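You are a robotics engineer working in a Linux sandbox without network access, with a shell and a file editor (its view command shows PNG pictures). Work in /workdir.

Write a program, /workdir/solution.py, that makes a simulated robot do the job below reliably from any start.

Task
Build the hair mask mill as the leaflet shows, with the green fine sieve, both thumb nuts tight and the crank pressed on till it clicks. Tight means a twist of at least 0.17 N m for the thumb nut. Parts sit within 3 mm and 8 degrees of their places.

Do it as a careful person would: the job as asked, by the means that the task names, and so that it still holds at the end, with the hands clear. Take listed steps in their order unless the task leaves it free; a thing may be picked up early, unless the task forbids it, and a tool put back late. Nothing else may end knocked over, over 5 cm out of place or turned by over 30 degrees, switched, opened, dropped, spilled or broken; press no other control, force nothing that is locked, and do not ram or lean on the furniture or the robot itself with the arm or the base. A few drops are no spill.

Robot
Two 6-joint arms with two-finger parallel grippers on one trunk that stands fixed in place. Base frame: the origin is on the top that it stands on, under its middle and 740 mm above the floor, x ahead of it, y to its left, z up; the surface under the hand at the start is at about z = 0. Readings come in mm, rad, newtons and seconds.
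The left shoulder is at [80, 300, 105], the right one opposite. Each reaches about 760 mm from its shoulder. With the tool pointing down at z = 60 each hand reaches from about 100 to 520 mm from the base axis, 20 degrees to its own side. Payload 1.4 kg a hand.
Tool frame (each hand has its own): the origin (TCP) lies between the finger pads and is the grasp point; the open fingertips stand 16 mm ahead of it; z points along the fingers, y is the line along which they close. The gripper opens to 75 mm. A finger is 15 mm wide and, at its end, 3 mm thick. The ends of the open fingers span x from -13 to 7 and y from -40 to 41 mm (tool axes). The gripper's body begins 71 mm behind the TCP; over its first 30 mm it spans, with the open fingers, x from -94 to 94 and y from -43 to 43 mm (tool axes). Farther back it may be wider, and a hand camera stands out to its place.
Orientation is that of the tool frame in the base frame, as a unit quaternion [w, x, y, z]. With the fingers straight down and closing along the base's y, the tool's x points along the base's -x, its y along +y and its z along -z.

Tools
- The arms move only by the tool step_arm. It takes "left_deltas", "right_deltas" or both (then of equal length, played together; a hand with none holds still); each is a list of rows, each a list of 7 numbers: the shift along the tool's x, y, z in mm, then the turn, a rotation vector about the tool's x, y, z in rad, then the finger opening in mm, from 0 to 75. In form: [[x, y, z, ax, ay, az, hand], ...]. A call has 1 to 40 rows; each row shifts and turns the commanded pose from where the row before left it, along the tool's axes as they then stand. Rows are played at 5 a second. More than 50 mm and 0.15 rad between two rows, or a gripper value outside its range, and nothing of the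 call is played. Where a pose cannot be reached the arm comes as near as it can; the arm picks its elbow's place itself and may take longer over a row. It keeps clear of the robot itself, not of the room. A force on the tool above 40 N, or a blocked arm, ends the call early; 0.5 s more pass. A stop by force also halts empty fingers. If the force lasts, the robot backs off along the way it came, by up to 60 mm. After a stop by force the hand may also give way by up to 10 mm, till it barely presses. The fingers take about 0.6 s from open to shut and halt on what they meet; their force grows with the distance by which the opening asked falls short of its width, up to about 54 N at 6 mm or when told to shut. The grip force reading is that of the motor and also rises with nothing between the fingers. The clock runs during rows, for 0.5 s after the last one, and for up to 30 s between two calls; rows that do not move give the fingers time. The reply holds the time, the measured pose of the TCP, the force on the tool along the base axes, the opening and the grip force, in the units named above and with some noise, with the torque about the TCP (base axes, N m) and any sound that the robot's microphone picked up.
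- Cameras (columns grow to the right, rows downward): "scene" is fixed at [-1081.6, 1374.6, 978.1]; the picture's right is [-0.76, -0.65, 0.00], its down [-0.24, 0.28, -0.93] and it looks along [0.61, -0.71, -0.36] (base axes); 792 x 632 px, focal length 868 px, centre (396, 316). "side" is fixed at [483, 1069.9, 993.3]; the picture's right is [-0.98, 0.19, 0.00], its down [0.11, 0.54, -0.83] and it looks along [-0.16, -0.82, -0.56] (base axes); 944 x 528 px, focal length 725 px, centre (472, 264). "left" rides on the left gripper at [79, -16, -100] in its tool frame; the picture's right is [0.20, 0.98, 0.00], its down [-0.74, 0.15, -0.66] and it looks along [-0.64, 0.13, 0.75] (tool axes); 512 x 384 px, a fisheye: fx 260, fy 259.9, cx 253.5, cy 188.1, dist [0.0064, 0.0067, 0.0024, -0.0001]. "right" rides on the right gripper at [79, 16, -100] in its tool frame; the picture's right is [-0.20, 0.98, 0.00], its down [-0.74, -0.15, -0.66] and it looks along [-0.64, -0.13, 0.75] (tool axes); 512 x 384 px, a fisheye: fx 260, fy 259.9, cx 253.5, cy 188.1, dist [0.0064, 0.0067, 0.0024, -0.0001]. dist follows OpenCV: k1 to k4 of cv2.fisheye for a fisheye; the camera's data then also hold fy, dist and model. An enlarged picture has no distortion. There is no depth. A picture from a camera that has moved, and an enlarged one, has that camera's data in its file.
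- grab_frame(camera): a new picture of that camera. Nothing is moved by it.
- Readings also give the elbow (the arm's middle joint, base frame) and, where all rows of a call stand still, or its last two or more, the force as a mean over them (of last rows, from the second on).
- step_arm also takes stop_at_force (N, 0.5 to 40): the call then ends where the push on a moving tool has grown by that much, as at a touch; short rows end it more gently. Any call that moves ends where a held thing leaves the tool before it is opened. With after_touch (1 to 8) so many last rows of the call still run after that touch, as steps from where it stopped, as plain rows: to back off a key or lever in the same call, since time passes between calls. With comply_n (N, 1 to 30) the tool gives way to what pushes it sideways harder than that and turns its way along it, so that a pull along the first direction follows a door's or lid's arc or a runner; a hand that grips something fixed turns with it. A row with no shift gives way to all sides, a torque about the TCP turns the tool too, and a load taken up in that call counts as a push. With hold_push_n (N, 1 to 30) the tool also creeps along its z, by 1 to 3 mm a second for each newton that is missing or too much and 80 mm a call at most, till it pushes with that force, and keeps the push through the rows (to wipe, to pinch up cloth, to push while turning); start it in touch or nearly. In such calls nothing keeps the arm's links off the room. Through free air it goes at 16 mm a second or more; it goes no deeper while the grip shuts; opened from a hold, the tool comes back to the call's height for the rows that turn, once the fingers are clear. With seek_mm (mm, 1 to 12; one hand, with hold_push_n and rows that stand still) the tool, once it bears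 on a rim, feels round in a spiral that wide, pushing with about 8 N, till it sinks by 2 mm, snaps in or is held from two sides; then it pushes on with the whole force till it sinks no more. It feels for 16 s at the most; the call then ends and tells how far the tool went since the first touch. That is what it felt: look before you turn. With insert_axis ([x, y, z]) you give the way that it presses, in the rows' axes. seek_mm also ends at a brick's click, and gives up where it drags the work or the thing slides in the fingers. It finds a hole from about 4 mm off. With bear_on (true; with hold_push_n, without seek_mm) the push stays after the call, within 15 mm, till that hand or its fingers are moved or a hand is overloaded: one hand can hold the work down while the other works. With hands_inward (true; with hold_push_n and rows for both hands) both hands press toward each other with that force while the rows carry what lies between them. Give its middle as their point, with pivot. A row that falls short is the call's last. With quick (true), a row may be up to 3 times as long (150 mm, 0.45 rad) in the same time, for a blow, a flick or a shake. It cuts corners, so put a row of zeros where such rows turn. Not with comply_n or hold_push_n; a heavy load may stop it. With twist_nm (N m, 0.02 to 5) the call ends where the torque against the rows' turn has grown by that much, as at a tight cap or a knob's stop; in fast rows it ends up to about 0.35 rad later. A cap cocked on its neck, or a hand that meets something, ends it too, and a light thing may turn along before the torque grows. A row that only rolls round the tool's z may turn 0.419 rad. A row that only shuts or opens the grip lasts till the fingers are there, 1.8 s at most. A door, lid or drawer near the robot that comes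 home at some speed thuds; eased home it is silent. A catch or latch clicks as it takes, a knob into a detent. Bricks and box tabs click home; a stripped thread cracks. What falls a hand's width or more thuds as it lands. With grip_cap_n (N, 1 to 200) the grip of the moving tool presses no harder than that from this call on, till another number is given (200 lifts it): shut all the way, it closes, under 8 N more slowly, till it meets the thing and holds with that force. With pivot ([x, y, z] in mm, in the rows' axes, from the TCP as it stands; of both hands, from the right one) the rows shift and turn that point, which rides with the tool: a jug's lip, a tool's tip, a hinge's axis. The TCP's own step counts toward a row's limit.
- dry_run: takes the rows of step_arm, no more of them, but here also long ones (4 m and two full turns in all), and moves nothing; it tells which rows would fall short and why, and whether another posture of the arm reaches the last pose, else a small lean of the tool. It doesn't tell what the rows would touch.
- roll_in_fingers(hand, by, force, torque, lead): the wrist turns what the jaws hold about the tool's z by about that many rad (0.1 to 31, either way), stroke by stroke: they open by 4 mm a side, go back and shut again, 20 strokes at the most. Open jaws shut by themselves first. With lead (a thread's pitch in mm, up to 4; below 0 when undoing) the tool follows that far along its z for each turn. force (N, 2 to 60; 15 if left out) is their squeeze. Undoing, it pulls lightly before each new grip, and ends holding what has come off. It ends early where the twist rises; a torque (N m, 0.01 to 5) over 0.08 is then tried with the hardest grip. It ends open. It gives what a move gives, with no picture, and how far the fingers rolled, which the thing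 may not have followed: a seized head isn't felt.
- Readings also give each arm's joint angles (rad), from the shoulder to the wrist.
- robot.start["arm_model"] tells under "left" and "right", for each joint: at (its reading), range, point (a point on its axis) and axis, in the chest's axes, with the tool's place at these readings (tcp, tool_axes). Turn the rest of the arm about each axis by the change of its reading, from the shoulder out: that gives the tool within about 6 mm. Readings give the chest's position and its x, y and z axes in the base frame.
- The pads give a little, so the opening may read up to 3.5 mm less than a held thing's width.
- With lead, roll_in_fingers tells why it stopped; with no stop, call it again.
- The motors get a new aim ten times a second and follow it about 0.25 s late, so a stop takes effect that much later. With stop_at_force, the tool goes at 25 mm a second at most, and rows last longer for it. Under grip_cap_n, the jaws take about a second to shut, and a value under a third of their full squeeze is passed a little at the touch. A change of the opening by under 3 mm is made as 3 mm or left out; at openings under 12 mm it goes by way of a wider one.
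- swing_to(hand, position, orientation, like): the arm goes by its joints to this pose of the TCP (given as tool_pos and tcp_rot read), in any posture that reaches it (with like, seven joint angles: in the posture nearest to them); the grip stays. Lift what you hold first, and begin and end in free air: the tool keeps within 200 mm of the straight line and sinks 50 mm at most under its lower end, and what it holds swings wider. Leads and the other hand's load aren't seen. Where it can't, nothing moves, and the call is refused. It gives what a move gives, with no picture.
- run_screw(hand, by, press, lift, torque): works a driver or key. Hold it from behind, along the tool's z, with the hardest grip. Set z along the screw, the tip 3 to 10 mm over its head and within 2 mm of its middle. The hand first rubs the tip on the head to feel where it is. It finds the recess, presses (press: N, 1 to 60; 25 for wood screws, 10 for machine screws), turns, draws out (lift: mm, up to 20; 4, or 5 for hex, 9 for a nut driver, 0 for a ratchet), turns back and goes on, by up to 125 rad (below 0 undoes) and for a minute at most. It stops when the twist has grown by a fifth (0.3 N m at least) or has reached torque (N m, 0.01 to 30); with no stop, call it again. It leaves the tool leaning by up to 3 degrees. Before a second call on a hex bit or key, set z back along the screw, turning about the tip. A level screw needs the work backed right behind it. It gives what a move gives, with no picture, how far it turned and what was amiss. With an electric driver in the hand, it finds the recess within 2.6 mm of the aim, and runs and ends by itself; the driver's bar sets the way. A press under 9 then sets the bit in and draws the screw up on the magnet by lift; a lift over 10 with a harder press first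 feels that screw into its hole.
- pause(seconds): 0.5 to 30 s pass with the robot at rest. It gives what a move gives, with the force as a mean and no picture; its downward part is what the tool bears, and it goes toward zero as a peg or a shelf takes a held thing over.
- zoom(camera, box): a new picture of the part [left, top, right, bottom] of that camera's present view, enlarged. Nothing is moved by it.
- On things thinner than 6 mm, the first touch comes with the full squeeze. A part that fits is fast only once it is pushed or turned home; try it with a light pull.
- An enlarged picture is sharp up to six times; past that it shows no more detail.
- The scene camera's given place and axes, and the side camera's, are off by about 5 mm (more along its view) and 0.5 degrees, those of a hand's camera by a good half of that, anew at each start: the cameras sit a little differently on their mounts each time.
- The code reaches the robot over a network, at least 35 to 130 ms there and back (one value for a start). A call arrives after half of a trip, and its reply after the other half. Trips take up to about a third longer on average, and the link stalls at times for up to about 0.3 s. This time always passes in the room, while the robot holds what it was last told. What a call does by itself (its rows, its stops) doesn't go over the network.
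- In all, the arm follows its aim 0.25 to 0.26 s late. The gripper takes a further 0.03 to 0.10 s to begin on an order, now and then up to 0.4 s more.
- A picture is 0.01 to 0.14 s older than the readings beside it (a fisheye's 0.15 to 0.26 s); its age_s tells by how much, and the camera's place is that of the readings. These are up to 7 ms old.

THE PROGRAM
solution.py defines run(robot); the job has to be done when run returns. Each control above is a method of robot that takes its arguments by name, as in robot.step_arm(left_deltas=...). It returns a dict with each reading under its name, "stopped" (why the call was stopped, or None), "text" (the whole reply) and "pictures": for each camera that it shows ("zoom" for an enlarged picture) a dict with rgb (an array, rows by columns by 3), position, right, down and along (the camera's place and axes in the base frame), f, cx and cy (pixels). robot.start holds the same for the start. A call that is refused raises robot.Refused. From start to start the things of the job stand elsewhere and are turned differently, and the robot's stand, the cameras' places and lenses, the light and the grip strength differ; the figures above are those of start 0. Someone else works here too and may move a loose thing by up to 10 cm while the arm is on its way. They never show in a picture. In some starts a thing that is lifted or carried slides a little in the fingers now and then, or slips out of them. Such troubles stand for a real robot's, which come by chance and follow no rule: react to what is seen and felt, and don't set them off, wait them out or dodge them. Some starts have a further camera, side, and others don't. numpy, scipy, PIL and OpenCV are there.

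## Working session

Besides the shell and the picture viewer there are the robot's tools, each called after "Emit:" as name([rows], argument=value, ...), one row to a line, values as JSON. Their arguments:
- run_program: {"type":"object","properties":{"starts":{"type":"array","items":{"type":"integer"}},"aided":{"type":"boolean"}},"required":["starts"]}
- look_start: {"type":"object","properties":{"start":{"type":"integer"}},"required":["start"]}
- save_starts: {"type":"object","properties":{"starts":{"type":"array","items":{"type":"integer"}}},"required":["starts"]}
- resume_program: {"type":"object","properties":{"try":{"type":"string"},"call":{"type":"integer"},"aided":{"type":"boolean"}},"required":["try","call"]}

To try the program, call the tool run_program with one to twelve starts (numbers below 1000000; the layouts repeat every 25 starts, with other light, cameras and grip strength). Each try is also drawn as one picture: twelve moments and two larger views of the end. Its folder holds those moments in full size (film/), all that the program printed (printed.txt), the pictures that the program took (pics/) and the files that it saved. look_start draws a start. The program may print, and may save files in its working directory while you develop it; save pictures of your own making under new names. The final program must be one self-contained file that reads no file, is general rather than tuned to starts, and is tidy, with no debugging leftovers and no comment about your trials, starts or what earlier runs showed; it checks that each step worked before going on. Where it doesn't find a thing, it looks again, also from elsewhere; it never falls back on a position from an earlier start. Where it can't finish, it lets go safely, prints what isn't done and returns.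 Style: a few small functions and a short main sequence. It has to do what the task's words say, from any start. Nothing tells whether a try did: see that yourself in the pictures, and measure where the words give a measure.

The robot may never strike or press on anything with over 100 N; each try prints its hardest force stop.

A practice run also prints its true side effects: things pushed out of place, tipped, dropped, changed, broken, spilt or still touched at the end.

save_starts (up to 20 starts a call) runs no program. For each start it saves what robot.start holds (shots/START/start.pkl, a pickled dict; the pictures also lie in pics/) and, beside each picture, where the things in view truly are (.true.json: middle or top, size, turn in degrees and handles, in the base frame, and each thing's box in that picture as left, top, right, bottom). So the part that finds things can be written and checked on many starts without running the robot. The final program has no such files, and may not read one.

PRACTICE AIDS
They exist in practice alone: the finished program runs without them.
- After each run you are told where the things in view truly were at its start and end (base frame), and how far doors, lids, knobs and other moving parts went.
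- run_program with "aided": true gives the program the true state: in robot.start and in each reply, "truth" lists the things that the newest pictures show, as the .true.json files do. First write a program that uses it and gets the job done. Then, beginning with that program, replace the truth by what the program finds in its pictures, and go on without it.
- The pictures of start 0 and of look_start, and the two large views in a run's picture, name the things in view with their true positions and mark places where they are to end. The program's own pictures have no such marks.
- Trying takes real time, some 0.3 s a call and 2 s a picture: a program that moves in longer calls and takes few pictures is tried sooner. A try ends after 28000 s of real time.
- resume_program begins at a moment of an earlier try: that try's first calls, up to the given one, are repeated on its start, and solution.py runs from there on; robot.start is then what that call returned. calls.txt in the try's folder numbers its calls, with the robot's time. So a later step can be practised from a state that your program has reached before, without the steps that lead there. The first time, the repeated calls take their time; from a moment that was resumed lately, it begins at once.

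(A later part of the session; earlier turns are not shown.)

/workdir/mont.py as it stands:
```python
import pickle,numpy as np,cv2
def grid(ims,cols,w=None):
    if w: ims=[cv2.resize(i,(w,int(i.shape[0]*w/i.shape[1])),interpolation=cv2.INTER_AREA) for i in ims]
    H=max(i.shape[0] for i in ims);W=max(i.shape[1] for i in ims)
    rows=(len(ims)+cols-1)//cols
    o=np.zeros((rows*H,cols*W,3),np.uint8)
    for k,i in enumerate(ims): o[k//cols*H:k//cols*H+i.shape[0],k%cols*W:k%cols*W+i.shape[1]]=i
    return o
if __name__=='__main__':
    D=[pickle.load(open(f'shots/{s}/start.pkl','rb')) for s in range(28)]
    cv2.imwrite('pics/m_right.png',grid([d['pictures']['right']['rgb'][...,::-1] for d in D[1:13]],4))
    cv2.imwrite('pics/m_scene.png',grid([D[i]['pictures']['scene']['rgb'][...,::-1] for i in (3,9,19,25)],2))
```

```bash
cd /workdir; grep -v " route \| grip \|obs " runs/026_start109/log.txt | cut -c1-210 | awk '$1>=60 && $1<=200' | head -90
```

```text
  62   follow left [-1.15  0.46  1.29  1.14 -0.06  0.1 ] err [-0.   0.1 -0.4  0.6  0.  -0. ] F [-1.9, 4.6, -3.5]
  64   SEATED True
  64   rel cup [ 0.8  0.8  0.  -0.3  0.1  0. ] true [231.0, -51.0, 43.0] y85.0 t0
  64 MOUNT hopper t=141 cpu=24
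  64  plan hopper right z[ 0.17 -0.03 -0.98] y[ 0.17  0.99 -0.  ] at [ 248. -304.   -0.] c3.1 -> right z[-0.    0.17 -0.98] y[-1.   -0.02  0.  ] at [222. -50.  74.] c3.8 0.1s
  64  PICK hopper true [251.0, -305.0, 23.0] y-11.0 t0
  65   follow left [ 0.  -0.6  1.4  1.4  0.   0. ] err [ 0.4 -0.9  0.6 -0.4 -0.2  0.2] F [0.5, -1.0, 5.8]
  66   follow right [-0.08 -0.02  2.04  0.99 -0.01  0.09] err [ 0.1  0.3 -0.  -0.2 -0.2 -0.2] F [-0.6, 1.4, 3.9]
  69   follow right [-0.08 -0.01  2.09  0.92 -0.01  0.09] err [ 0.2 -0.2  0.2 -0.   0.1  0.2] F [0.6, -0.5, 2.5]
  72   follow right [-0.07 -0.    2.11  0.89 -0.01  0.09] err [ 0.  -0.1  0.1 -0.2  0.2 -0. ] F [0.2, -1.0, 3.4]
  72   settle 0.66 -> 0.66 in 0
  75   follow right [-0.07 -0.02  2.05  0.97 -0.01  0.09] err [ 0.   0.6  0.1  0.1 -0.1  0.1] F [-1.5, -0.4, -5.2]
  77  FIT_ON hopper true [250.0, -304.0, 41.0] y-11.0 t1
  78   follow right [ 1.06  0.35  1.12  1.51  0.12 -0.53] err [ 1.1 -0.  -0.7  0.1  0.4 -0.1] F [-5.0, -5.4, -4.8]
  81   follow right [ 1.05  0.35  1.25  1.42  0.12 -0.54] err [-0.1  0.1 -0.1 -0.2 -0.1 -0.1] F [-0.4, 1.2, 3.0]
  81   THREAD hopper true [232.0, -50.0, 130.0] y90.0 t0
  84    follow right [ 1.06  0.36  1.24  1.4   0.12 -0.53] err [-0.2  0.1  0.3 -0.3  0.3 -0.2] F [-3.2, -8.9, -5.0]
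  92    settle 0.91 -> 0.57 in 8
  94    rel hopper [-0.1  0.1 31.2 -0.2  1.3 -0.4] true [232.0, -44.0, 128.0] y90.0 t1
  95    follow right [ 1.05  0.39  1.25  1.39  0.14 -0.53] err [ 0.1 -1.5 -0.   0.1 -0.1  0.1] F [-3.6, -4.5, 2.8]
  97    rel hopper [ 7.4 -4.8 29.4 -0.   0.7 -7.7] true [232.0, -45.0, 125.0] y90.0 t1
  98    follow right [ 1.05  0.35  1.25  1.39  0.13 -0.53] err [-0.   1.   0.   0.   0.1 -0.1] F [0.2, 1.4, -2.1]
 101    follow right [ 1.08  0.38  1.21  1.42  0.14 -0.64] err [-0.1 -0.3  0.4 -0.2  0.3  0.1] F [-2.8, -8.3, -5.9]
 104    settle 1.00 -> 0.53 in 3
 107    follow right [ 1.06  0.39  1.21  1.41  0.13 -0.54] err [-0.   0.3 -0.5 -0.  -0.2 -0.2] F [-5.5, -7.6, -5.2]
 112    settle 2.61 -> 0.47 in 5
 116    settle 2.69 -> 0.45 in 2
 118    rel hopper [-0.   0.4 31.5  0.6  0.3  0.5] true [234.0, -40.0, 127.0] y91.0 t0
 119    follow right [ 1.07  0.42  1.22  1.41  0.12 -0.54] err [ 0.1 -1.8 -0.1  0.  -0.   0.1] F [-2.9, -4.8, 3.1]
 121    rel hopper [-0.1  0.7 29.7  0.5 -0.1  0.7] true [234.0, -40.0, 125.0] y91.0 t1
 122    follow right [ 1.07  0.37  1.21  1.41  0.12 -0.54] err [-0.   0.9  0.1 -0.   0.1 -0.1] F [2.4, 3.4, 0.1]
 127    settle 0.95 -> 0.57 in 3
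 129    rel hopper [ 0.3 -0.2 31.4  0.5  0.2  0.3] true [233.0, -40.0, 127.0] y91.0 t0
 130    follow right [ 1.07  0.43  1.22  1.41  0.13 -0.54] err [ 0.1 -1.8 -0.   0.  -0.1  0. ] F [-3.9, -7.5, 3.1]
 132    rel hopper [ 0.2  0.  29.6  0.4 -0.2  0.4] true [233.0, -40.0, 126.0] y91.0 t1
 133    follow right [ 1.07  0.37  1.22  1.41  0.12 -0.54] err [-0.1  0.9 -0.  -0.   0.1 -0. ] F [0.8, 2.9, -1.5]
 135    rel hopper [ 0.2 -0.3 30.6  0.4  0.1  0.3] true [233.0, -40.0, 126.0] y91.0 t1
 136    follow right [ 1.07  0.43  1.22  1.41  0.13 -0.54] err [ 0.1 -1.7 -0.1  0.1 -0.1 -0. ] F [-3.9, -5.9, 2.1]
 138    rel hopper [-0.   0.1 29.7  0.4 -0.1  0.5] true [233.0, -39.0, 126.0] y91.0 t1
 139    follow right [ 1.07  0.37  1.21  1.41  0.12 -0.54] err [-0.1  0.9 -0.   0.   0.1  0. ] F [2.3, 3.9, -1.6]
 141    rel hopper [ 0.2 -0.3 30.9  0.4  0.1  0.4] true [233.0, -39.0, 126.0] y91.0 t1
 142    follow right [ 1.06  0.43  1.21  1.41  0.13 -0.54] err [ 0.1 -1.8  0.   0.  -0.1  0. ] F [-2.8, -4.5, 4.3]
 144    rel hopper [ 6.2  0.6 29.3  0.3 -0.3  0.7] true [233.0, -39.0, 126.0] y91.0 t1
 145    follow right [ 1.07  0.38  1.21  1.41  0.12 -0.54] err [-0.1  1.  -0.   0.   0.1 -0. ] F [0.4, 0.9, -1.6]
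 145   TROUBLE in thread the hopper does not go on
 145  >> Trying again: the hopper does not go on.
 145  RECOVER hopper true [233.0, -39.0, 126.0] y91.0 t1
 146   follow right [ 1.06  0.37  1.07  1.51  0.12 -0.54] err [-0.1  0.9 -0.1  0.1 -0.1 -0.1] F [1.7, 0.9, -3.8]
 146   SET_DOWN hopper true [235.0, -37.0, 162.0] y91.0 t3
 147    follow right [-0.08 -0.03  2.04  0.98 -0.    0.08] err [ 0.   0.   0.4 -0.4 -0.2  0.5] F [-0.6, 1.0, 2.5]
 150    follow right [-0.08 -0.    2.12  0.87 -0.    0.08] err [ 0.2 -0.1 -0.4  0.9 -0.   0.2] F [0.2, 0.0, 6.2]
 153    follow right [-0.07 -0.03  2.04  0.99 -0.    0.09] err [ 0.1 -0.2  0.7 -0.5  0.   0. ] F [-0.3, -1.7, -4.3]
 153  plan hopper right z[ 0. -0. -1.] y[0.17 0.99 0.  ] at [ 247. -303.    0.] c3.0 -> right z[ 0. -0. -1.] y[0.5  0.87 0.  ] at [ 315. -315.    0.] c3.0 1.9s
 153  PICK hopper true [250.0, -305.0, 23.0] y-11.0 t0
 154   follow right [-0.08  0.14  1.88  1.16  0.01  0.08] err [ 0.  -0.2 -0.9  0.5  0.1 -0.1] F [-2.7, 1.2, 0.2]
 157   follow right [-0.09  0.15  1.94  1.08  0.01  0.08] err [ 0.2  0.   0.  -0.  -0.  -0.1] F [0.1, 1.1, 3.1]
 160   follow right [-0.09  0.16  1.96  1.06  0.01  0.08] err [ 0.1  0.1  0.3 -0.3  0.1 -0. ] F [-0.2, 2.0, 3.5]
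 164   settle 1.61 -> 0.47 in 4
 167   follow right [-0.08  0.13  1.9   1.13 -0.    0.09] err [ 0.1  0.1  0.2 -0.1 -0.  -0. ] F [-0.7, 0.2, -4.0]
 169  SET_DOWN hopper true [249.0, -305.0, 42.0] y-12.0 t0
 170   follow right [-0.2   0.36  1.59  1.21  0.    0.31] err [-0.1 -0.4 -0.   0.3 -0.1  0.3] F [-6.9, 1.6, -3.4]
 173   follow right [-0.2   0.38  1.68  1.11  0.    0.3 ] err [ 0.  -0.1 -0.5  0.5 -0.   0.2] F [1.8, -0.2, 5.6]
 176   follow right [-0.2   0.36  1.59  1.21  0.    0.31] err [ 0.   0.5  0.4 -0.4 -0.  -0. ] F [-0.5, -0.5, -4.4]
 176  plan hopper right z[ 0.15 -0.09 -0.98] y[0.5  0.86 0.  ] at [ 316. -315.    0.] c0.1 -> right z[-0.01  0.17 -0.98] y[-1.   -0.03  0.01] at [224. -33.  74.] c0.5 0.1s
 176  PICK hopper true [319.0, -319.0, 23.0] y-31.0 t0
 177   follow right [ 0.03 -0.21  2.19  1.04 -0.08  0.55] err [ 0.  -0.3 -0.1  0.   0.4 -0.2] F [4.5, -2.0, 2.5]
 180   follow right [ 0.03 -0.19  2.25  0.97 -0.08  0.55] err [ 0.   0.3  0.2 -0.2  0.2  0.1] F [-0.1, -1.6, 3.8]
 183   follow right [ 0.03 -0.19  2.27  0.94 -0.09  0.55] err [ 0.1  0.4 -0.1  0.1 -0.4 -0. ] F [0.3, -2.1, 2.3]
 185   settle 1.50 -> 0.67 in 2
 188   follow right [ 0.04 -0.2   2.2   1.03 -0.09  0.54] err [ 0.  -0.1  0.   0.2 -0.   0. ] F [0.6, -1.8, -4.9]
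 190  FIT_ON hopper true [318.0, -319.0, 43.0] y-31.0 t0
 191   follow right [ 0.86  0.04  1.5   1.5   0.15 -0.74] err [ 0.2  0.  -0.4  0.2 -0.1 -0.1] F [-3.8, -2.7, -3.7]
 193   find stand True [222. -51.   0.] true [231.0, -52.0, 70.0] y-90.0 t0 0.5s
 193  TROUBLE in fit_on the stand is not where it was
 193  >> Trying again: the stand is not where it was.
 193  RECOVER hopper true [233.0, -33.0, 164.0] y90.0 t0
 194   follow right [ 0.86 -0.06  1.42  1.51  0.14 -0.74] err [-0.3  0.1 -0.2  0.2 -0.3 -0.2] F [2.2, -1.2, -4.0]
 194   SET_DOWN hopper true [237.0, -31.0, 217.0] y91.0 t10
 195    follow right [ 0.03 -0.21  2.19  1.05 -0.08  0.54] err [ 0.1 -0.1  0.6 -0.2  0.1  0.2] F [-1.1, 1.3, 2.0]
 198    follow right [ 0.03 -0.18  2.28  0.93 -0.08  0.54] err [ 0.  -0.1 -0.4  0.6 -0.   0.1] F [-1.0, 0.6, 6.1]
```

```bash
cd /workdir; grep "obs " runs/026_start109/log.txt | cut -c1-160 | awk '$1>=50 && $1<=122' ; cat ov.py; ls runs/026_start109/ov | head -30 | tr '\n' ' '; ./r - <<'E'
import cv2,numpy as np
ims=[cv2.imread(f'runs/026_start109/ov/{n:04d}.jpg') for n in (80,83,94)]
cv2.imwrite('pics/a.png',np.vstack(ims))
E
```

```text
  50   obs cup True [0.58, 0.59] move [-0.5  0.6  0.3] [-0.3  0.5  0. ] 0.3s
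  53   obs cup True [0.58] move [-0.  -0.   0.1] [-0. -0.  0.] 0.1s
  53   obs stand True [0.6] move [ 1.2 -0.8 -0. ] [0.1 0.1 0.1] 0.2s
  56    obs cup True [0.6] move [-0.  -0.  -0.1] [ 0. -0.  0.] 0.1s
  56    obs stand True [0.6] move [ 0.3 -0.7  0.1] [0.1 0.1 0.1] 0.2s
  59    obs cup True [0.63] move [-0.  -0.  -0.1] [0. 0. 0.] 0.1s
  59    obs stand True [0.58] move [-0.1 -0.4 -0. ] [0.  0.1 0. ] 0.2s
  64    obs stand True [0.58] move [ 0.5  0.1 -0.1] [0.1 0.  0. ] 0.2s
  64    obs cup True [0.69] move [ 0.6 -0.6 -1.4] [-0.3  0.1  0.3] 0.1s
  68   obs hopper True [0.53] move [-0.3 -0.1 -0.4] [ 0.2 -0.1 -0.2] 0.1s
  71   obs hopper True [0.55] move [ 0.6 -0.6 -0.4] [ 0.  -0.1 -0. ] 0.1s
  77   obs hopper True [0.48, 0.49] move [-0.1 -0.  -0.6] [ 0.4  0.1 -0.1] 0.4s
  80   obs hopper True [0.54] move [-0.  0.  0.] [ 0.1  0.1 -0. ] 0.1s
  80   obs stand True [0.63] move [-2.6 -0.8 -1.3] [ 0.1 -0.3 -0.1] 0.1s
  80   obs cup True [0.6] move [-0.3 -0.3 -0.3] [ 0.3 -0.2  0.1] 0.0s
  83    obs hopper True [0.55] move [-0.  0. -0.] [-0. -0.  0.] 0.1s
  83    obs stand True [0.52, 0.66] move [-0.1  5.   5.3] [ 0.1  0.2 -0.1] 1.0s
  83    obs cup False [0.18] move [0. 0. 0.] [0. 0. 0.] 0.0s
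  94    obs hopper True [0.54] move [-0.  0.  0.] [ 0. -0. -0.] 0.1s
  94    obs stand True [0.45, 0.48] move [-0.2 -0.1  0. ] [-0. -0.  0.] 1.0s
  94    obs cup False [0.1] move [0. 0. 0.] [0. 0. 0.] 0.0s
  97    obs hopper True [0.54] move [-0.   0.1 -0.2] [-0.  -0.3  0. ] 0.1s
  97    obs stand True [0.33, 0.55] move [0.8 3.4 4.1] [0.  0.1 2.2] 1.0s
  97    obs cup True [0.37] move [-2.5  0.2  2.8] [0.1 0.7 5.1] 0.1s
 100    obs hopper True [0.55] move [-0.   0.1 -0.1] [-0.  -0.1  0. ] 0.1s
 100    obs stand False [0.0, 0.0] move [0. 0. 0.] [0. 0. 0.] 0.3s
 100    obs cup True [0.53] move [-0.1  0.7 -0.1] [ 0.  -0.1  0.3] 0.0s
 106    obs hopper True [0.53] move [-0.   0.1 -0.1] [-0.  -0.1  0. ] 0.1s
 106    obs stand True [0.37, 0.54] move [ 2.1 -1.3 -0.9] [-0.1 -0.1 -6.2] 1.0s
 106    obs cup False [0.07] move [0. 0. 0.] [0. 0. 0.] 0.0s
 114    obs hopper True [0.54] move [ 0.  0. -0.] [-0.  0. -0.] 0.1s
 114    obs stand True [0.47, 0.47] move [ 0.3 -2.  -1.7] [-0.1 -0.2 -0.2] 1.1s
 114    obs cup False [0.07] move [0. 0. 0.] [0. 0. 0.] 0.1s
 118    obs hopper True [0.54] move [-0.  0. -0.] [-0.  0. -0.] 0.1s
 118    obs stand True [0.53] move [ 0.2 -0.1 -0. ] [-0.  -0.  -0.1] 0.1s
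 118    obs cup False [0.12] move [0. 0. 0.] [0. 0. 0.] 0.0s
 121    obs hopper True [0.54] move [-0.  0. -0.] [-0. -0. -0.] 0.1s
 121    obs stand True [0.49] move [ 0.6 -0.2  0. ] [-0.1 -0.  -0.2] 0.1s
 121    obs cup False [0.11] move [0. 0. 0.] [0. 0. 0.] 0.0s
import sys,cv2,glob,numpy as np
from mont import grid
run=glob.glob('runs/'+sys.argv[1]+'*')[0];fs=sorted(glob.glob(run+'/ov/*.jpg'));ims=[]
z=sys.argv[2]=='z'
for n in sys.argv[3:]:
    f=min(fs,key=lambda f:abs(int(f[-8:-4])-int(n)));im=cv2.imread(f);im=im[:,-512:].copy() if z else im
    cv2.putText(im,f[-8:-4],(5,20),0,.6,(255,0,0),2);ims.append(im)
cv2.imwrite('pics/a.png',grid(ims,3 if z else 1 if len(ims)<3 else 2))
0041.jpg 0044.jpg 0050.jpg 0053.jpg 0056.jpg 0059.jpg 0064.jpg 0068.jpg 0071.jpg 0077.jpg 0080.jpg 0083.jpg 0094.jpg 0097.jpg 0100.jpg 0106.jpg 0114.jpg 0118.jpg 0121.jpg 0124.jpg 0129.jpg 0132.jpg 0135.jpg 0138.jpg 0141.jpg 0144.jpg 0149.jpg 0156.jpg 0159.jpg 0169.jpg 
```

View /workdir/pics/a.png

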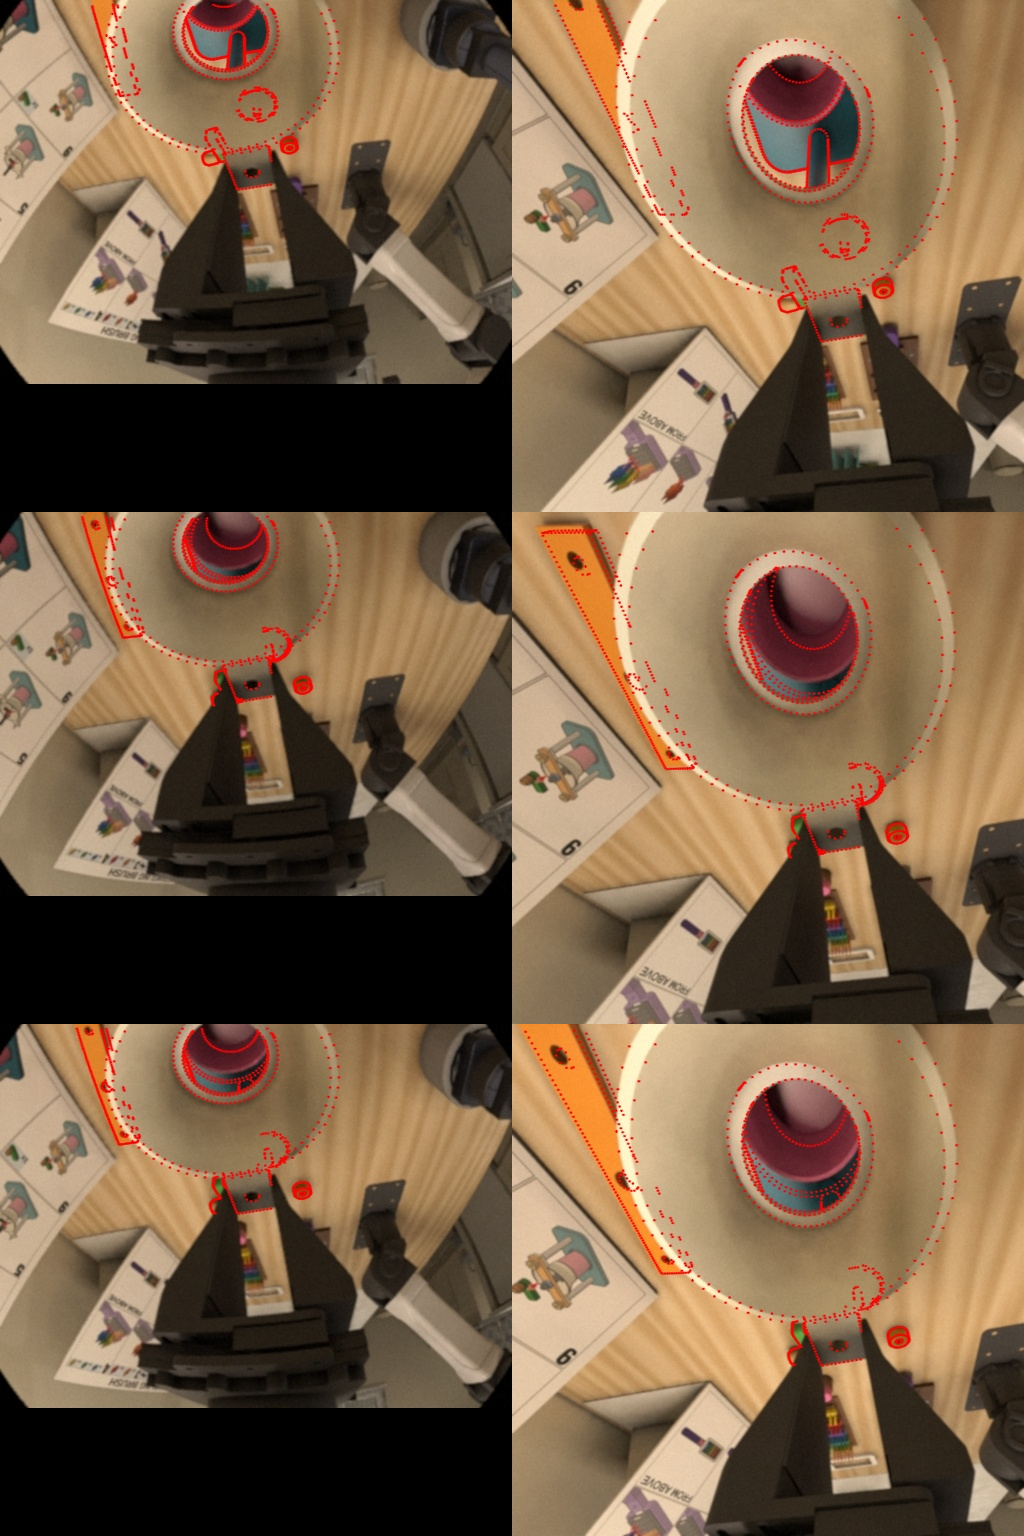

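```bash
cd /workdir; for r in 103 109; do grep -B7 -A2 "SEATED False" runs/026_start$r/log.txt | grep -v " route \| grip " | cut -c1-170; done; grep -A1 "SEATED True" runs/026_start10*/log.txt | grep rel | cut -c14-150
```

```text
 155   follow right [ 0.01  0.12  1.73  1.29  0.14 -0.7 ] err [ 0.  -0.1 -0.6  0.9  0.   0. ] F [4.3, -1.0, 6.0]
 155   rel paddle [-1.4  1.1  1.9  2.3  1.2  0.2] true [333.0, -305.0, 117.0] y28.0 t4
 155   rel paddle [-1.4  1.1  1.9  2.3  1.2  0.2] true [333.0, -305.0, 117.0] y28.0 t4
 158   follow right [ 0.01  0.09  1.49  1.51  0.14 -0.7 ] err [-0.1 -0.1  0.3 -0.3  0.1 -0.1] F [0.1, -0.2, -3.1]
 160    obs stand True [0.57] move [ 0.2 -0.1  0.3] [-0. -0.  0.] 0.2s
 160    obs paddle True [0.36, 0.42] move [ 0.5  0.9 -4.6] [-0.4 -0.8  0.4] 0.4s
 160   SEATED False
 160   rel paddle [-1.9  1.3  3.1 -0.3 -0.8  0.5] true [332.0, -305.0, 116.0] y28.0 t0
 160  TROUBLE in lower_home the paddle does not sit on its seat
 291   follow right [ 0.95  0.21  1.63  1.25  0.09 -0.38] err [ 0.  -0.1 -1.2  1.6  0.   0. ] F [2.5, 3.7, 7.4]
 291   rel paddle [ 1.1 -2.6  4.8 -2.3 -1.  -0.1] true [228.0, -50.0, 118.0] y-93.0 t5
 292   rel paddle [ 1.6 -4.   3.1 -2.6 -1.1 -0.1] true [227.0, -51.0, 116.0] y-93.0 t2
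 295   follow right [ 0.95  0.21  1.35  1.5   0.09 -0.38] err [-0.2 -0.2  0.  -0.1  0.2 -0.2] F [-0.9, -1.1, -4.8]
 297    obs stand True [0.44, 0.43] move [-0.1  1.  -0.6] [0.1 0.2 0.3] 1.2s
 297    obs paddle False [0.29, 0.29] move [0. 0. 0.] [0. 0. 0.] 0.4s
 297   SEATED False
 297   rel paddle [ 0.  0.  0.  0. -0. -0.] true [227.0, -52.0, 116.0] y-93.0 t0
 297  TROUBLE in lower_home the paddle does not sit on its seat
--
 340   follow right [0.93 0.2  1.63 1.24 0.01 0.09] err [-0.1  0.  -0.9  0.9  0.1  0. ] F [1.6, 4.2, 6.4]
 340   rel paddle [-0.2  1.   2.9  2.8 -1.3  0.8] true [235.0, -47.0, 117.0] y150.0 t5
 340   rel paddle [-0.2  1.   2.9  2.8 -1.3  0.8] true [235.0, -47.0, 117.0] y150.0 t5
 343   follow right [0.93 0.22 1.33 1.51 0.01 0.09] err [-0.1  0.3 -0.6  0.3  0.2 -0.2] F [-0.5, 0.2, -3.8]
 345    obs stand True [0.54] move [-0.1 -0.3 -0.1] [-0.  -0.1  0.1] 0.2s
 345    obs paddle False [0.29, 0.32] move [0. 0. 0.] [0. 0. 0.] 0.5s
 345   SEATED False
 345   rel paddle [0. 0. 0. 0. 0. 0.] true [235.0, -50.0, 116.0] y149.0 t0
 345  TROUBLE in lower_home the paddle does not sit on its seat
--
 391   follow right [ 0.9   0.19  1.64  1.26 -0.08  0.64] err [ 0.1  0.  -0.6  0.6 -0.   0. ] F [2.9, 4.4, 7.3]
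 391   rel paddle [ 0.9  0.7  1.6  2.7 -1.9 -1.5] true [236.0, -49.0, 117.0] y146.0 t4
 391   rel paddle [ 0.9  0.7  1.6  2.7 -1.9 -1.5] true [236.0, -49.0, 117.0] y146.0 t4
 394   follow right [ 0.9   0.19  1.37  1.51 -0.08  0.64] err [-0.2  0.1 -0.6  0.3  0.2 -0.1] F [1.1, 1.9, -1.7]
 396    obs stand True [0.5] move [-0.2 -0.7 -0.2] [-0.1 -0.1  0.2] 0.2s
 396    obs paddle False [0.31, 0.33] move [0. 0. 0.] [0. 0. 0.] 0.4s
 396   SEATED False
 396   rel paddle [0. 0. 0. 0. 0. 0.] true [234.0, -50.0, 116.0] y145.0 t0
 396  TROUBLE in lower_home the paddle does not sit on its seat
t103/log.txt-  68   rel cup [ 0.3  1.2  0.1 -0.1 -0.4 -0. ] true [330.0, -302.0, 43.0] y-140.0 t0
t103/log.txt- 100   rel hopper [ 0.  -0.3  0.1  0.  -0.2  0.3] true [331.0, -302.0, 97.0] y-90.0 t0
t103/log.txt- 129   rel fine sieve [-0.1  0.8  0.1  0.2  0.2  0. ] true [331.0, -303.0, 90.0] y-144.0 t0
t103/log.txt- 200   rel paddle [ 0.6 -0.3  0.1 -0.3 -0.4  0.8] true [327.0, -303.0, 116.0] y-92.0 t0
t103/log.txt- 242   rel bridge bar [ 0.2  0.7  1.7  4.  -0.5  0.2] true [331.0, -302.0, 125.0] y-90.0 t0
t103/log.txt- 279   rel thumb nut [ 0.1 -0.5  6.9  0.1 -0.1 -0. ] true [331.0, -242.0, 143.0] y-169.0 t0
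t103/log.txt- 312   rel thumb nut [ 1.8  1.8  3.3  5.2 -5.1  0. ] true [331.0, -362.0, 143.0] y-34.0 t0
t103/log.txt- 344   rel spacer ring [ 0.2 -0.4  0.2 -0.2  0.  -0. ] true [332.0, -303.0, 135.0] y122.0 t0
t103/log.txt- 397    rel crank [-0.7  0.6 -0.3 -0.4 -0.8 -0.6] true [331.0, -320.0, 159.0] y-91.0 t0
t105/log.txt- 112   rel cup [ 0.7 -0.3  0.3  0.  -0.2 -0. ] true [281.0, 49.0, 43.0] y-32.0 t0
t105/log.txt- 145   rel hopper [-0.5 -0.3  0.2 -0.2 -0.1  0.1] true [281.0, 47.0, 97.0] y-90.0 t0
t105/log.txt- 181   rel fine sieve [-0.7 -0.5 -0.1 -0.1 -0.2 -0. ] true [280.0, 46.0, 90.0] y-11.0 t0
t105/log.txt- 222   rel paddle [ 1.1  1.1  0.  -0.3 -0.1 -1.4] true [277.0, 47.0, 116.0] y-93.0 t0
t105/log.txt- 267   rel bridge bar [ 0.6  0.8  1.   2.7 -0.1 -0.2] true [282.0, 49.0, 125.0] y-90.0 t0
t105/log.txt- 298   rel thumb nut [ 0.2 -0.2  6.8  0.1  0.   0. ] true [281.0, 108.0, 143.0] y14.0 t0
t105/log.txt- 426   rel thumb nut [ 0.2  0.1  6.4 -0.   0.1 -0. ] true [281.0, -12.0, 143.0] y86.0 t0
t105/log.txt- 464   rel spacer ring [ 0.8  0.5  0.2 -0.2 -0.1  0. ] true [282.0, 49.0, 135.0] y160.0 t0
t105/log.txt- 516    rel crank [-0.1 -0.5  0.1 -0.8  0.3  0.3] true [281.0, 30.0, 159.0] y-90.0 t0
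t109/log.txt-  64   rel cup [ 0.8  0.8  0.  -0.3  0.1  0. ] true [231.0, -51.0, 43.0] y85.0 t0
t109/log.txt- 232   rel hopper [-0.5  0.1  0.4 -0.   0.   0.3] true [231.0, -51.0, 97.0] y90.0 t0
t109/log.txt- 264   rel fine sieve [-0.6  0.1 -0.1 -0.3 -0.1 -0. ] true [230.0, -53.0, 90.0] y-70.0 t0
t109/log.txt- 439   rel paddle [ 0.4  0.3 -0.   0.2 -0.2  0.8] true [228.0, -52.0, 116.0] y-92.0 t0
t109/log.txt- 478   rel bridge bar [ 0.3 -0.2  0.1 -0.7  0.6 -0.5] true [232.0, -52.0, 125.0] y-90.0 t0
t109/log.txt- 517   rel thumb nut [ 0.2  0.1  5.8 -0.1  0.1  0. ] true [231.0, 8.0, 143.0] y164.0 t0
t109/log.txt- 565   rel thumb nut [-0.1 -0.1  6.  -0.  -0.  -0. ] true [231.0, -112.0, 143.0] y-117.0 t0
t109/log.txt- 592   rel spacer ring [ 0.3  1.3  0.1 -0.1 -0.2 -0. ] true [232.0, -50.0, 135.0] y-167.0 t0
t109/log.txt- 653    rel crank [-0.2  0.7  0.1 -0.8  0.3 -0.4] true [232.0, -70.0, 159.0] y-89.0 t0
```

```bash
cd /workdir; grep -v " route \| grip \|obs " runs/026_start109/log.txt | cut -c1-260 | awk '$1>=505 && $1<=560' | head -50; grep -h "MOUNT\|plan " runs/026_start10[35]/log.txt | cut -c1-200
```

```text
 507    settle 0.87 -> 0.34 in 2
 509    rel thumb nut [ 0.3  0.2 13.6 -0.  -0.2  0. ] true [231.0, 8.0, 151.0] y164.0 t1
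 510    follow left [-1.06  0.28  1.35  1.29  0.01 -0.33] err [ 0.  -0.7  0.2  0.1 -0.1  0. ] F [-2.4, 5.9, -1.8]
 512    rel thumb nut [ 0.3  0.1  5.5  0.7 -1.2 -0. ] true [231.0, 8.0, 143.0] y164.0 t0
 512  LOWER_HOME thumb nut true [231.0, 8.0, 143.0] y164.0 t0
 512   rel thumb nut [ 0.3  0.1  5.5  0.7 -1.2 -0. ] true [231.0, 8.0, 143.0] y164.0 t0
 512   rel thumb nut [ 0.3  0.1  5.5  0.7 -1.2 -0. ] true [231.0, 8.0, 143.0] y164.0 t0
 512   rel thumb nut [ 0.3  0.1  5.5  0.7 -1.2 -0. ] true [231.0, 8.0, 143.0] y164.0 t0
 515   follow left [-1.06  0.29  1.22  1.4   0.01 -0.33] err [ 0.  -0.2  0.1 -0.2 -0.   0.1] F [-4.3, 7.9, -6.4]
 517   SEATED True
 517   rel thumb nut [ 0.2  0.1  5.8 -0.1  0.1  0. ] true [231.0, 8.0, 143.0] y164.0 t0
 517 stroke left 10.0 210.0 0.4s
 517 MOUNT thumb nut t=703 cpu=109
 517  plan thumb nut left z[-0.09 -0.33 -0.94] y[ 0.96 -0.28  0.  ] at [  60. -143.    0.] c0.3 -> left z[-0.08 -0.33 -0.94] y[ 0.97 -0.24 -0.  ] at [ 224. -111.  130.] c1.2 0.8s
 517  PICK thumb nut true [67.0, -142.0, 7.0] y-130.0 t0
 518   follow left [-1.57  0.51  1.46  0.73 -0.13  0.22] err [ 0.  -0.3  0.5 -0.4 -0.2  0.1] F [1.0, -0.1, 2.5]
 521     !! step_arm ["left hand out of reach, approached as far as the arm can: row 2 (row 2: the arm would meet the robot's body; short by 7.0 mm and 0.0 rad)"] []
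 522    TROUBLE in send the left arm was stopped: out of reach
 522  >> Trying again: the left arm was stopped: out of reach.
 522  RECOVER thumb nut true [67.0, -142.0, 7.0] y-130.0 t0
 525   follow left [-1.57  0.49  1.32  0.89 -0.13  0.23] err [ 0.   1.3 -0.1  0.2  0.1  0.1] F [0.7, 0.9, -4.1]
 525  plan thumb nut left z[-0.33  0.08 -0.94] y[-0.24 -0.97  0.  ] at [  59. -143.   -0.] c0.6 -> left z[-0.08 -0.33 -0.94] y[ 0.97 -0.24 -0.  ] at [ 225. -111.  130.] c1.2 0.9s
 525  PICK thumb nut true [67.0, -142.0, 7.0] y-130.0 t0
 526     !! step_arm ["left hand out of reach, approached as far as the arm can: row 22 (row 22: the arm would meet the robot's body; short by 9.0 mm and 0.017 rad)"] []
 527    TROUBLE in send the left arm was stopped: out of reach
 527  >> Trying again: the left arm was stopped: out of reach.
 527  RECOVER thumb nut true [67.0, -142.0, 7.0] y-130.0 t0
 530   follow left [-1.55  0.7   0.87  1.49 -0.38  1.82] err [-0.1  0.7  0.2 -0.5  0.1  0. ] F [1.1, -11.2, 4.2]
 530  plan thumb nut right z[ 0.15  0.09 -0.98] y[-0.52  0.85 -0.  ] at [  59. -143.   -0.] c0.8 -> right z[ 0.12  0.13 -0.99] y[-0.72  0.69  0.  ] at [ 225. -111.  130.] c1.0 0.9s
 530  PICK thumb nut true [67.0, -142.0, 7.0] y-130.0 t0
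 532   follow left [ 0.  -0.6  1.4  1.4  0.   0. ] err [-0.2 -0.4 -0.4  0.8 -0.1 -0. ] F [-0.4, -1.8, 2.8]
 533   follow right [ 1.42 -0.43  2.45  1.02 -0.1   0.86] err [-0.7  0.9 -0.6 -0.2  0.4 -0.6] F [3.3, -0.6, 3.5]
 536   follow right [ 1.41 -0.41  2.52  0.94 -0.1   0.85] err [-0.2  0.5 -0.3 -0.1  0.1 -0.1] F [1.5, -0.4, 3.3]
 539   follow right [ 1.41 -0.4   2.54  0.91 -0.1   0.85] err [-0.2 -0.  -0.2  0.1  0.   0. ] F [3.1, 3.9, 1.6]
 539   settle 1.50 -> 1.50 in 0
 542   follow right [ 1.4  -0.43  2.47  1.   -0.1   0.85] err [-0.4 -0.7  0.5 -0.5  0.1 -0.1] F [-1.7, -0.9, -3.9]
 544  FIT_ON thumb nut true [68.0, -141.0, 27.0] y-131.0 t2
 545   follow right [ 0.79 -0.03  1.64  1.38  0.03 -0.02] err [-0.   0.1  0.1 -0.   0.   0. ] F [-6.9, -2.0, -5.7]
 548   follow right [ 0.79 -0.03  1.68  1.35  0.03 -0.02] err [ 0.2  0.  -0.2  0.2 -0.   0.2] F [3.4, 1.3, 3.8]
 548   THREAD thumb nut true [231.0, -112.0, 153.0] y-116.0 t1
 555    settle 0.75 -> 0.41 in 5
 557    rel thumb nut [-0.3  0.1 14.  -0.1  0.5 -0. ] true [231.0, -112.0, 151.0] y-116.0 t1
 558    follow right [ 0.79  0.03  1.68  1.36  0.03 -0.  ] err [ 0.  -0.9 -0.1  0.4 -0.1 -0. ] F [-2.1, -2.7, 1.9]
 560    rel thumb nut [-0.3  0.   6.  -0.2 -0.1 -0. ] true [231.0, -112.0, 143.0] y-117.0 t0
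 560  LOWER_HOME thumb nut true [231.0, -112.0, 143.0] y-117.0 t0
 560   rel thumb nut [-0.3  0.   6.  -0.2 -0.1 -0. ] true [231.0, -112.0, 143.0] y-117.0 t0
 560   rel thumb nut [-0.3  0.   6.  -0.2 -0.1 -0. ] true [231.0, -112.0, 143.0] y-117.0 t0
 560   rel thumb nut [-0.3  0.   6.  -0.2 -0.1 -0. ] true [231.0, -112.0, 143.0] y-117.0 t0
  38 MOUNT cup t=96 cpu=17
  38  plan cup right z[ 0.02 -0.17 -0.98] y[0.99 0.13 0.  ] at [ 133. -536.   -0.] c0.1 -> right z[ 0.04  0.17 -0.98] y[-0.97  0.25 -0.  ] at [ 339. -301.   15.] c0.2 0.4s
  68 MOUNT hopper t=148 cpu=21
  68  plan hopper right z[ 0. -0. -1.] y[ 1.   -0.02  0.  ] at [ 389. -556.    0.] c0.1 -> right z[-0.  0. -1.] y[-1.   -0.01  0.  ] at [ 340. -302.   74.] c3.2 0.1s
 100 MOUNT fine sieve t=194 cpu=25
 100  plan fine sieve right z[ 0.17  0.02 -0.98] y[-0.09  1.   -0.  ] at [ 132. -642.    0.] c0.2 -> right z[ 0.17  0.   -0.99] y[-0.01  1.    0.  ] at [ 341. -302.   77.] c0.1 0.4s
 129 MOUNT paddle t=228 cpu=30
 129  plan paddle right z[ 0.07 -0.16 -0.98] y[ 0.92  0.38 -0.  ] at [ 220. -342.   -0.] c0.3 -> right z[ 0.12  0.13 -0.98] y[-0.71  0.7   0.  ] at [ 341. -302.   80.] c0.5 0.8s
 173  plan paddle right z[ 0.11 -0.14 -0.98] y[0.79 0.61 0.  ] at [ 216. -340.    0.] c0.3 -> right z[ 0.09 -0.15 -0.99] y[0.86 0.51 0.  ] at [ 341. -301.   80.] c0.6 0.7s
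 200 MOUNT bridge bar t=326 cpu=43
 200  plan bridge bar right z[ 0.08 -0.33 -0.94] y[0.97 0.24 0.  ] at [ 484. -491.   -0.] c1.8 -> right z[ 0.    0.34 -0.94] y[-1.  0.  0.] at [ 341. -301.  120.] c8.1 0.2s
 242 MOUNT thumb nut t=373 cpu=51
 242  plan thumb nut right z[ 0.15  0.09 -0.98] y[-0.54  0.84  0.  ] at [ 335. -118.   -0.] c0.1 -> right z[ 0.17  0.05 -0.98] y[-0.27  0.96  0.01] at [ 340. -241.  130.] c1.2 0.6s
 279 MOUNT thumb nut t=413 cpu=58
 279  plan thumb nut right z[ 0.12 -0.44 -0.89] y[-0.96 -0.27  0.  ] at [ 201. -248.    0.] c1.0 -> right z[ 0.32  0.33 -0.89] y[ 0.72 -0.7  -0.  ] at [ 342. -361.  130.] c1.6 0.6s
 312 MOUNT spacer ring t=462 cpu=65
 312  plan spacer ring right z[ 0.23 -0.25 -0.94] y[0.73 0.69 0.  ] at [ 286. -551.   -0.] c0.2 -> right z[ 0.34  0.01 -0.94] y[-0.01  1.    0.01] at [ 342. -301.  130.] c0.5 0.3s
 344 MOUNT crank t=500 cpu=72
 344  plan crank right z[ 0.29 -0.33 -0.9 ] y[-0.74 -0.67 -0.  ] at [ 467. -155.   10.] c0.4 -> right z[ 0.36  0.62 -0.69] y[-0.87  0.5  -0.  ] at [ 342. -120.    3.] c0.0 0.3s
 363  plan crank right z[ 0. -0. -1.] y[0.51 0.86 0.  ] at [ 344. -119.    0.] c0.1 -> right z[ 0.    0.01 -1.  ] y[-1.   -0.01 -0.  ] at [ 342. -302.  139.] c6.7 0.1s
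  38 MOUNT cup t=96 cpu=18
  38  plan cup right z[ 0.17  0.03 -0.98] y[-0.16  0.99  0.  ] at [ 345. -353.   -0.] c0.1 -> right z[ 0.05  0.17 -0.98] y[-0.96  0.26  0.  ] at [280.  45.  15.] c0.1 0.6s
  58  plan cup right z[ 0.17  0.01 -0.98] y[-0.04  1.    0.  ] at [ 345. -353.    0.] c0.1 -> right z[-0.04  0.17 -0.98] y[-0.97 -0.25  0.  ] at [280.  45.  15.] c0.1 0.7s
  78  plan cup right z[-0.04 -0.45 -0.89] y[-1.    0.08  0.  ] at [ 342. -352.    0.] c0.6 -> right z[ 0.45 -0.   -0.89] y[-0. -1. -0.] at [280.  45.  15.] c0.9 0.7s
 112 MOUNT hopper t=198 cpu=27
 112  plan hopper left z[-0.17 -0.03 -0.98] y[ 0.16 -0.99 -0.  ] at [  25. -128.    0.] c0.3 -> left z[-0.   -0.17 -0.98] y[ 1. -0. -0.] at [281.  45.  74.] c0.7 0.2s
 145 MOUNT fine sieve t=250 cpu=35
 145  plan fine sieve right z[ 0.17  0.05 -0.98] y[-0.26  0.96 -0.  ] at [ 278. -200.    0.] c0.1 -> right z[ 0.09  0.15 -0.98] y[-0.86  0.51  0.  ] at [282.  45.  77.] c0.1 0.5s
 181 MOUNT paddle t=293 cpu=40
 181  plan paddle left z[-0.26 -0.59 -0.77] y[ 0.91 -0.41 -0.  ] at [ 153. -268.    0.] c1.0 -> left z[ 0.55 -0.32 -0.77] y[0.51 0.86 0.  ] at [282.  45.  80.] c1.5 0.9s
 222 MOUNT bridge bar t=347 cpu=46
 222  plan bridge bar right z[ 0.13  0.63 -0.77] y[-0.98  0.2  -0.  ] at [432.   7.  -0.] c9.8 -> right z[ 0.    0.64 -0.76] y[-1.  0. -0.] at [283.  45. 120.] c1.1 0.2s
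 267 MOUNT thumb nut t=400 cpu=55
 267  plan thumb nut left z[ 0.17  0.02 -0.98] y[-0.13  0.99  0.  ] at [279. 231.  -0.] c0.1 -> left z[ 0.18 -0.   -0.98] y[0.01 1.   0.  ] at [283. 104. 130.] c1.5 0.9s
 298 MOUNT thumb nut t=439 cpu=62
 298  plan thumb nut right z[ 0.05  0.17 -0.98] y[-0.95  0.3   0.  ] at [187. 182.  -0.] c0.1 -> right z[ 0.15  0.09 -0.98] y[-0.49  0.87  0.  ] at [282. -15. 130.] c1.4 0.7s
 426 MOUNT spacer ring t=596 cpu=75
 426  plan spacer ring right z[ 0.49  0.08 -0.87] y[-0.16  0.99  0.  ] at [ 358. -281.   -0.] c0.5 -> right z[ 0.5  -0.   -0.86] y[0.01 1.   0.  ] at [282.  45. 130.] c0.9 0.4s
 464 MOUNT crank t=642 cpu=80
 464  plan crank left z[ 0.55  0.38 -0.74] y[-0.56  0.83  0.  ] at [440. 311.  10.] c0.1 -> left z[ 0.   -0.5  -0.87] y[-1.  0. -0.] at [319. 210.   3.] c0.6 0.4s
 485  plan crank left z[ 0.34 -0.   -0.94] y[0. 1. 0.] at [319. 208.   0.] c0.3 -> left z[-0.   -0.34 -0.94] y[ 1.   -0.01  0.  ] at [282.  46. 139.] c1.8 0.1s
```

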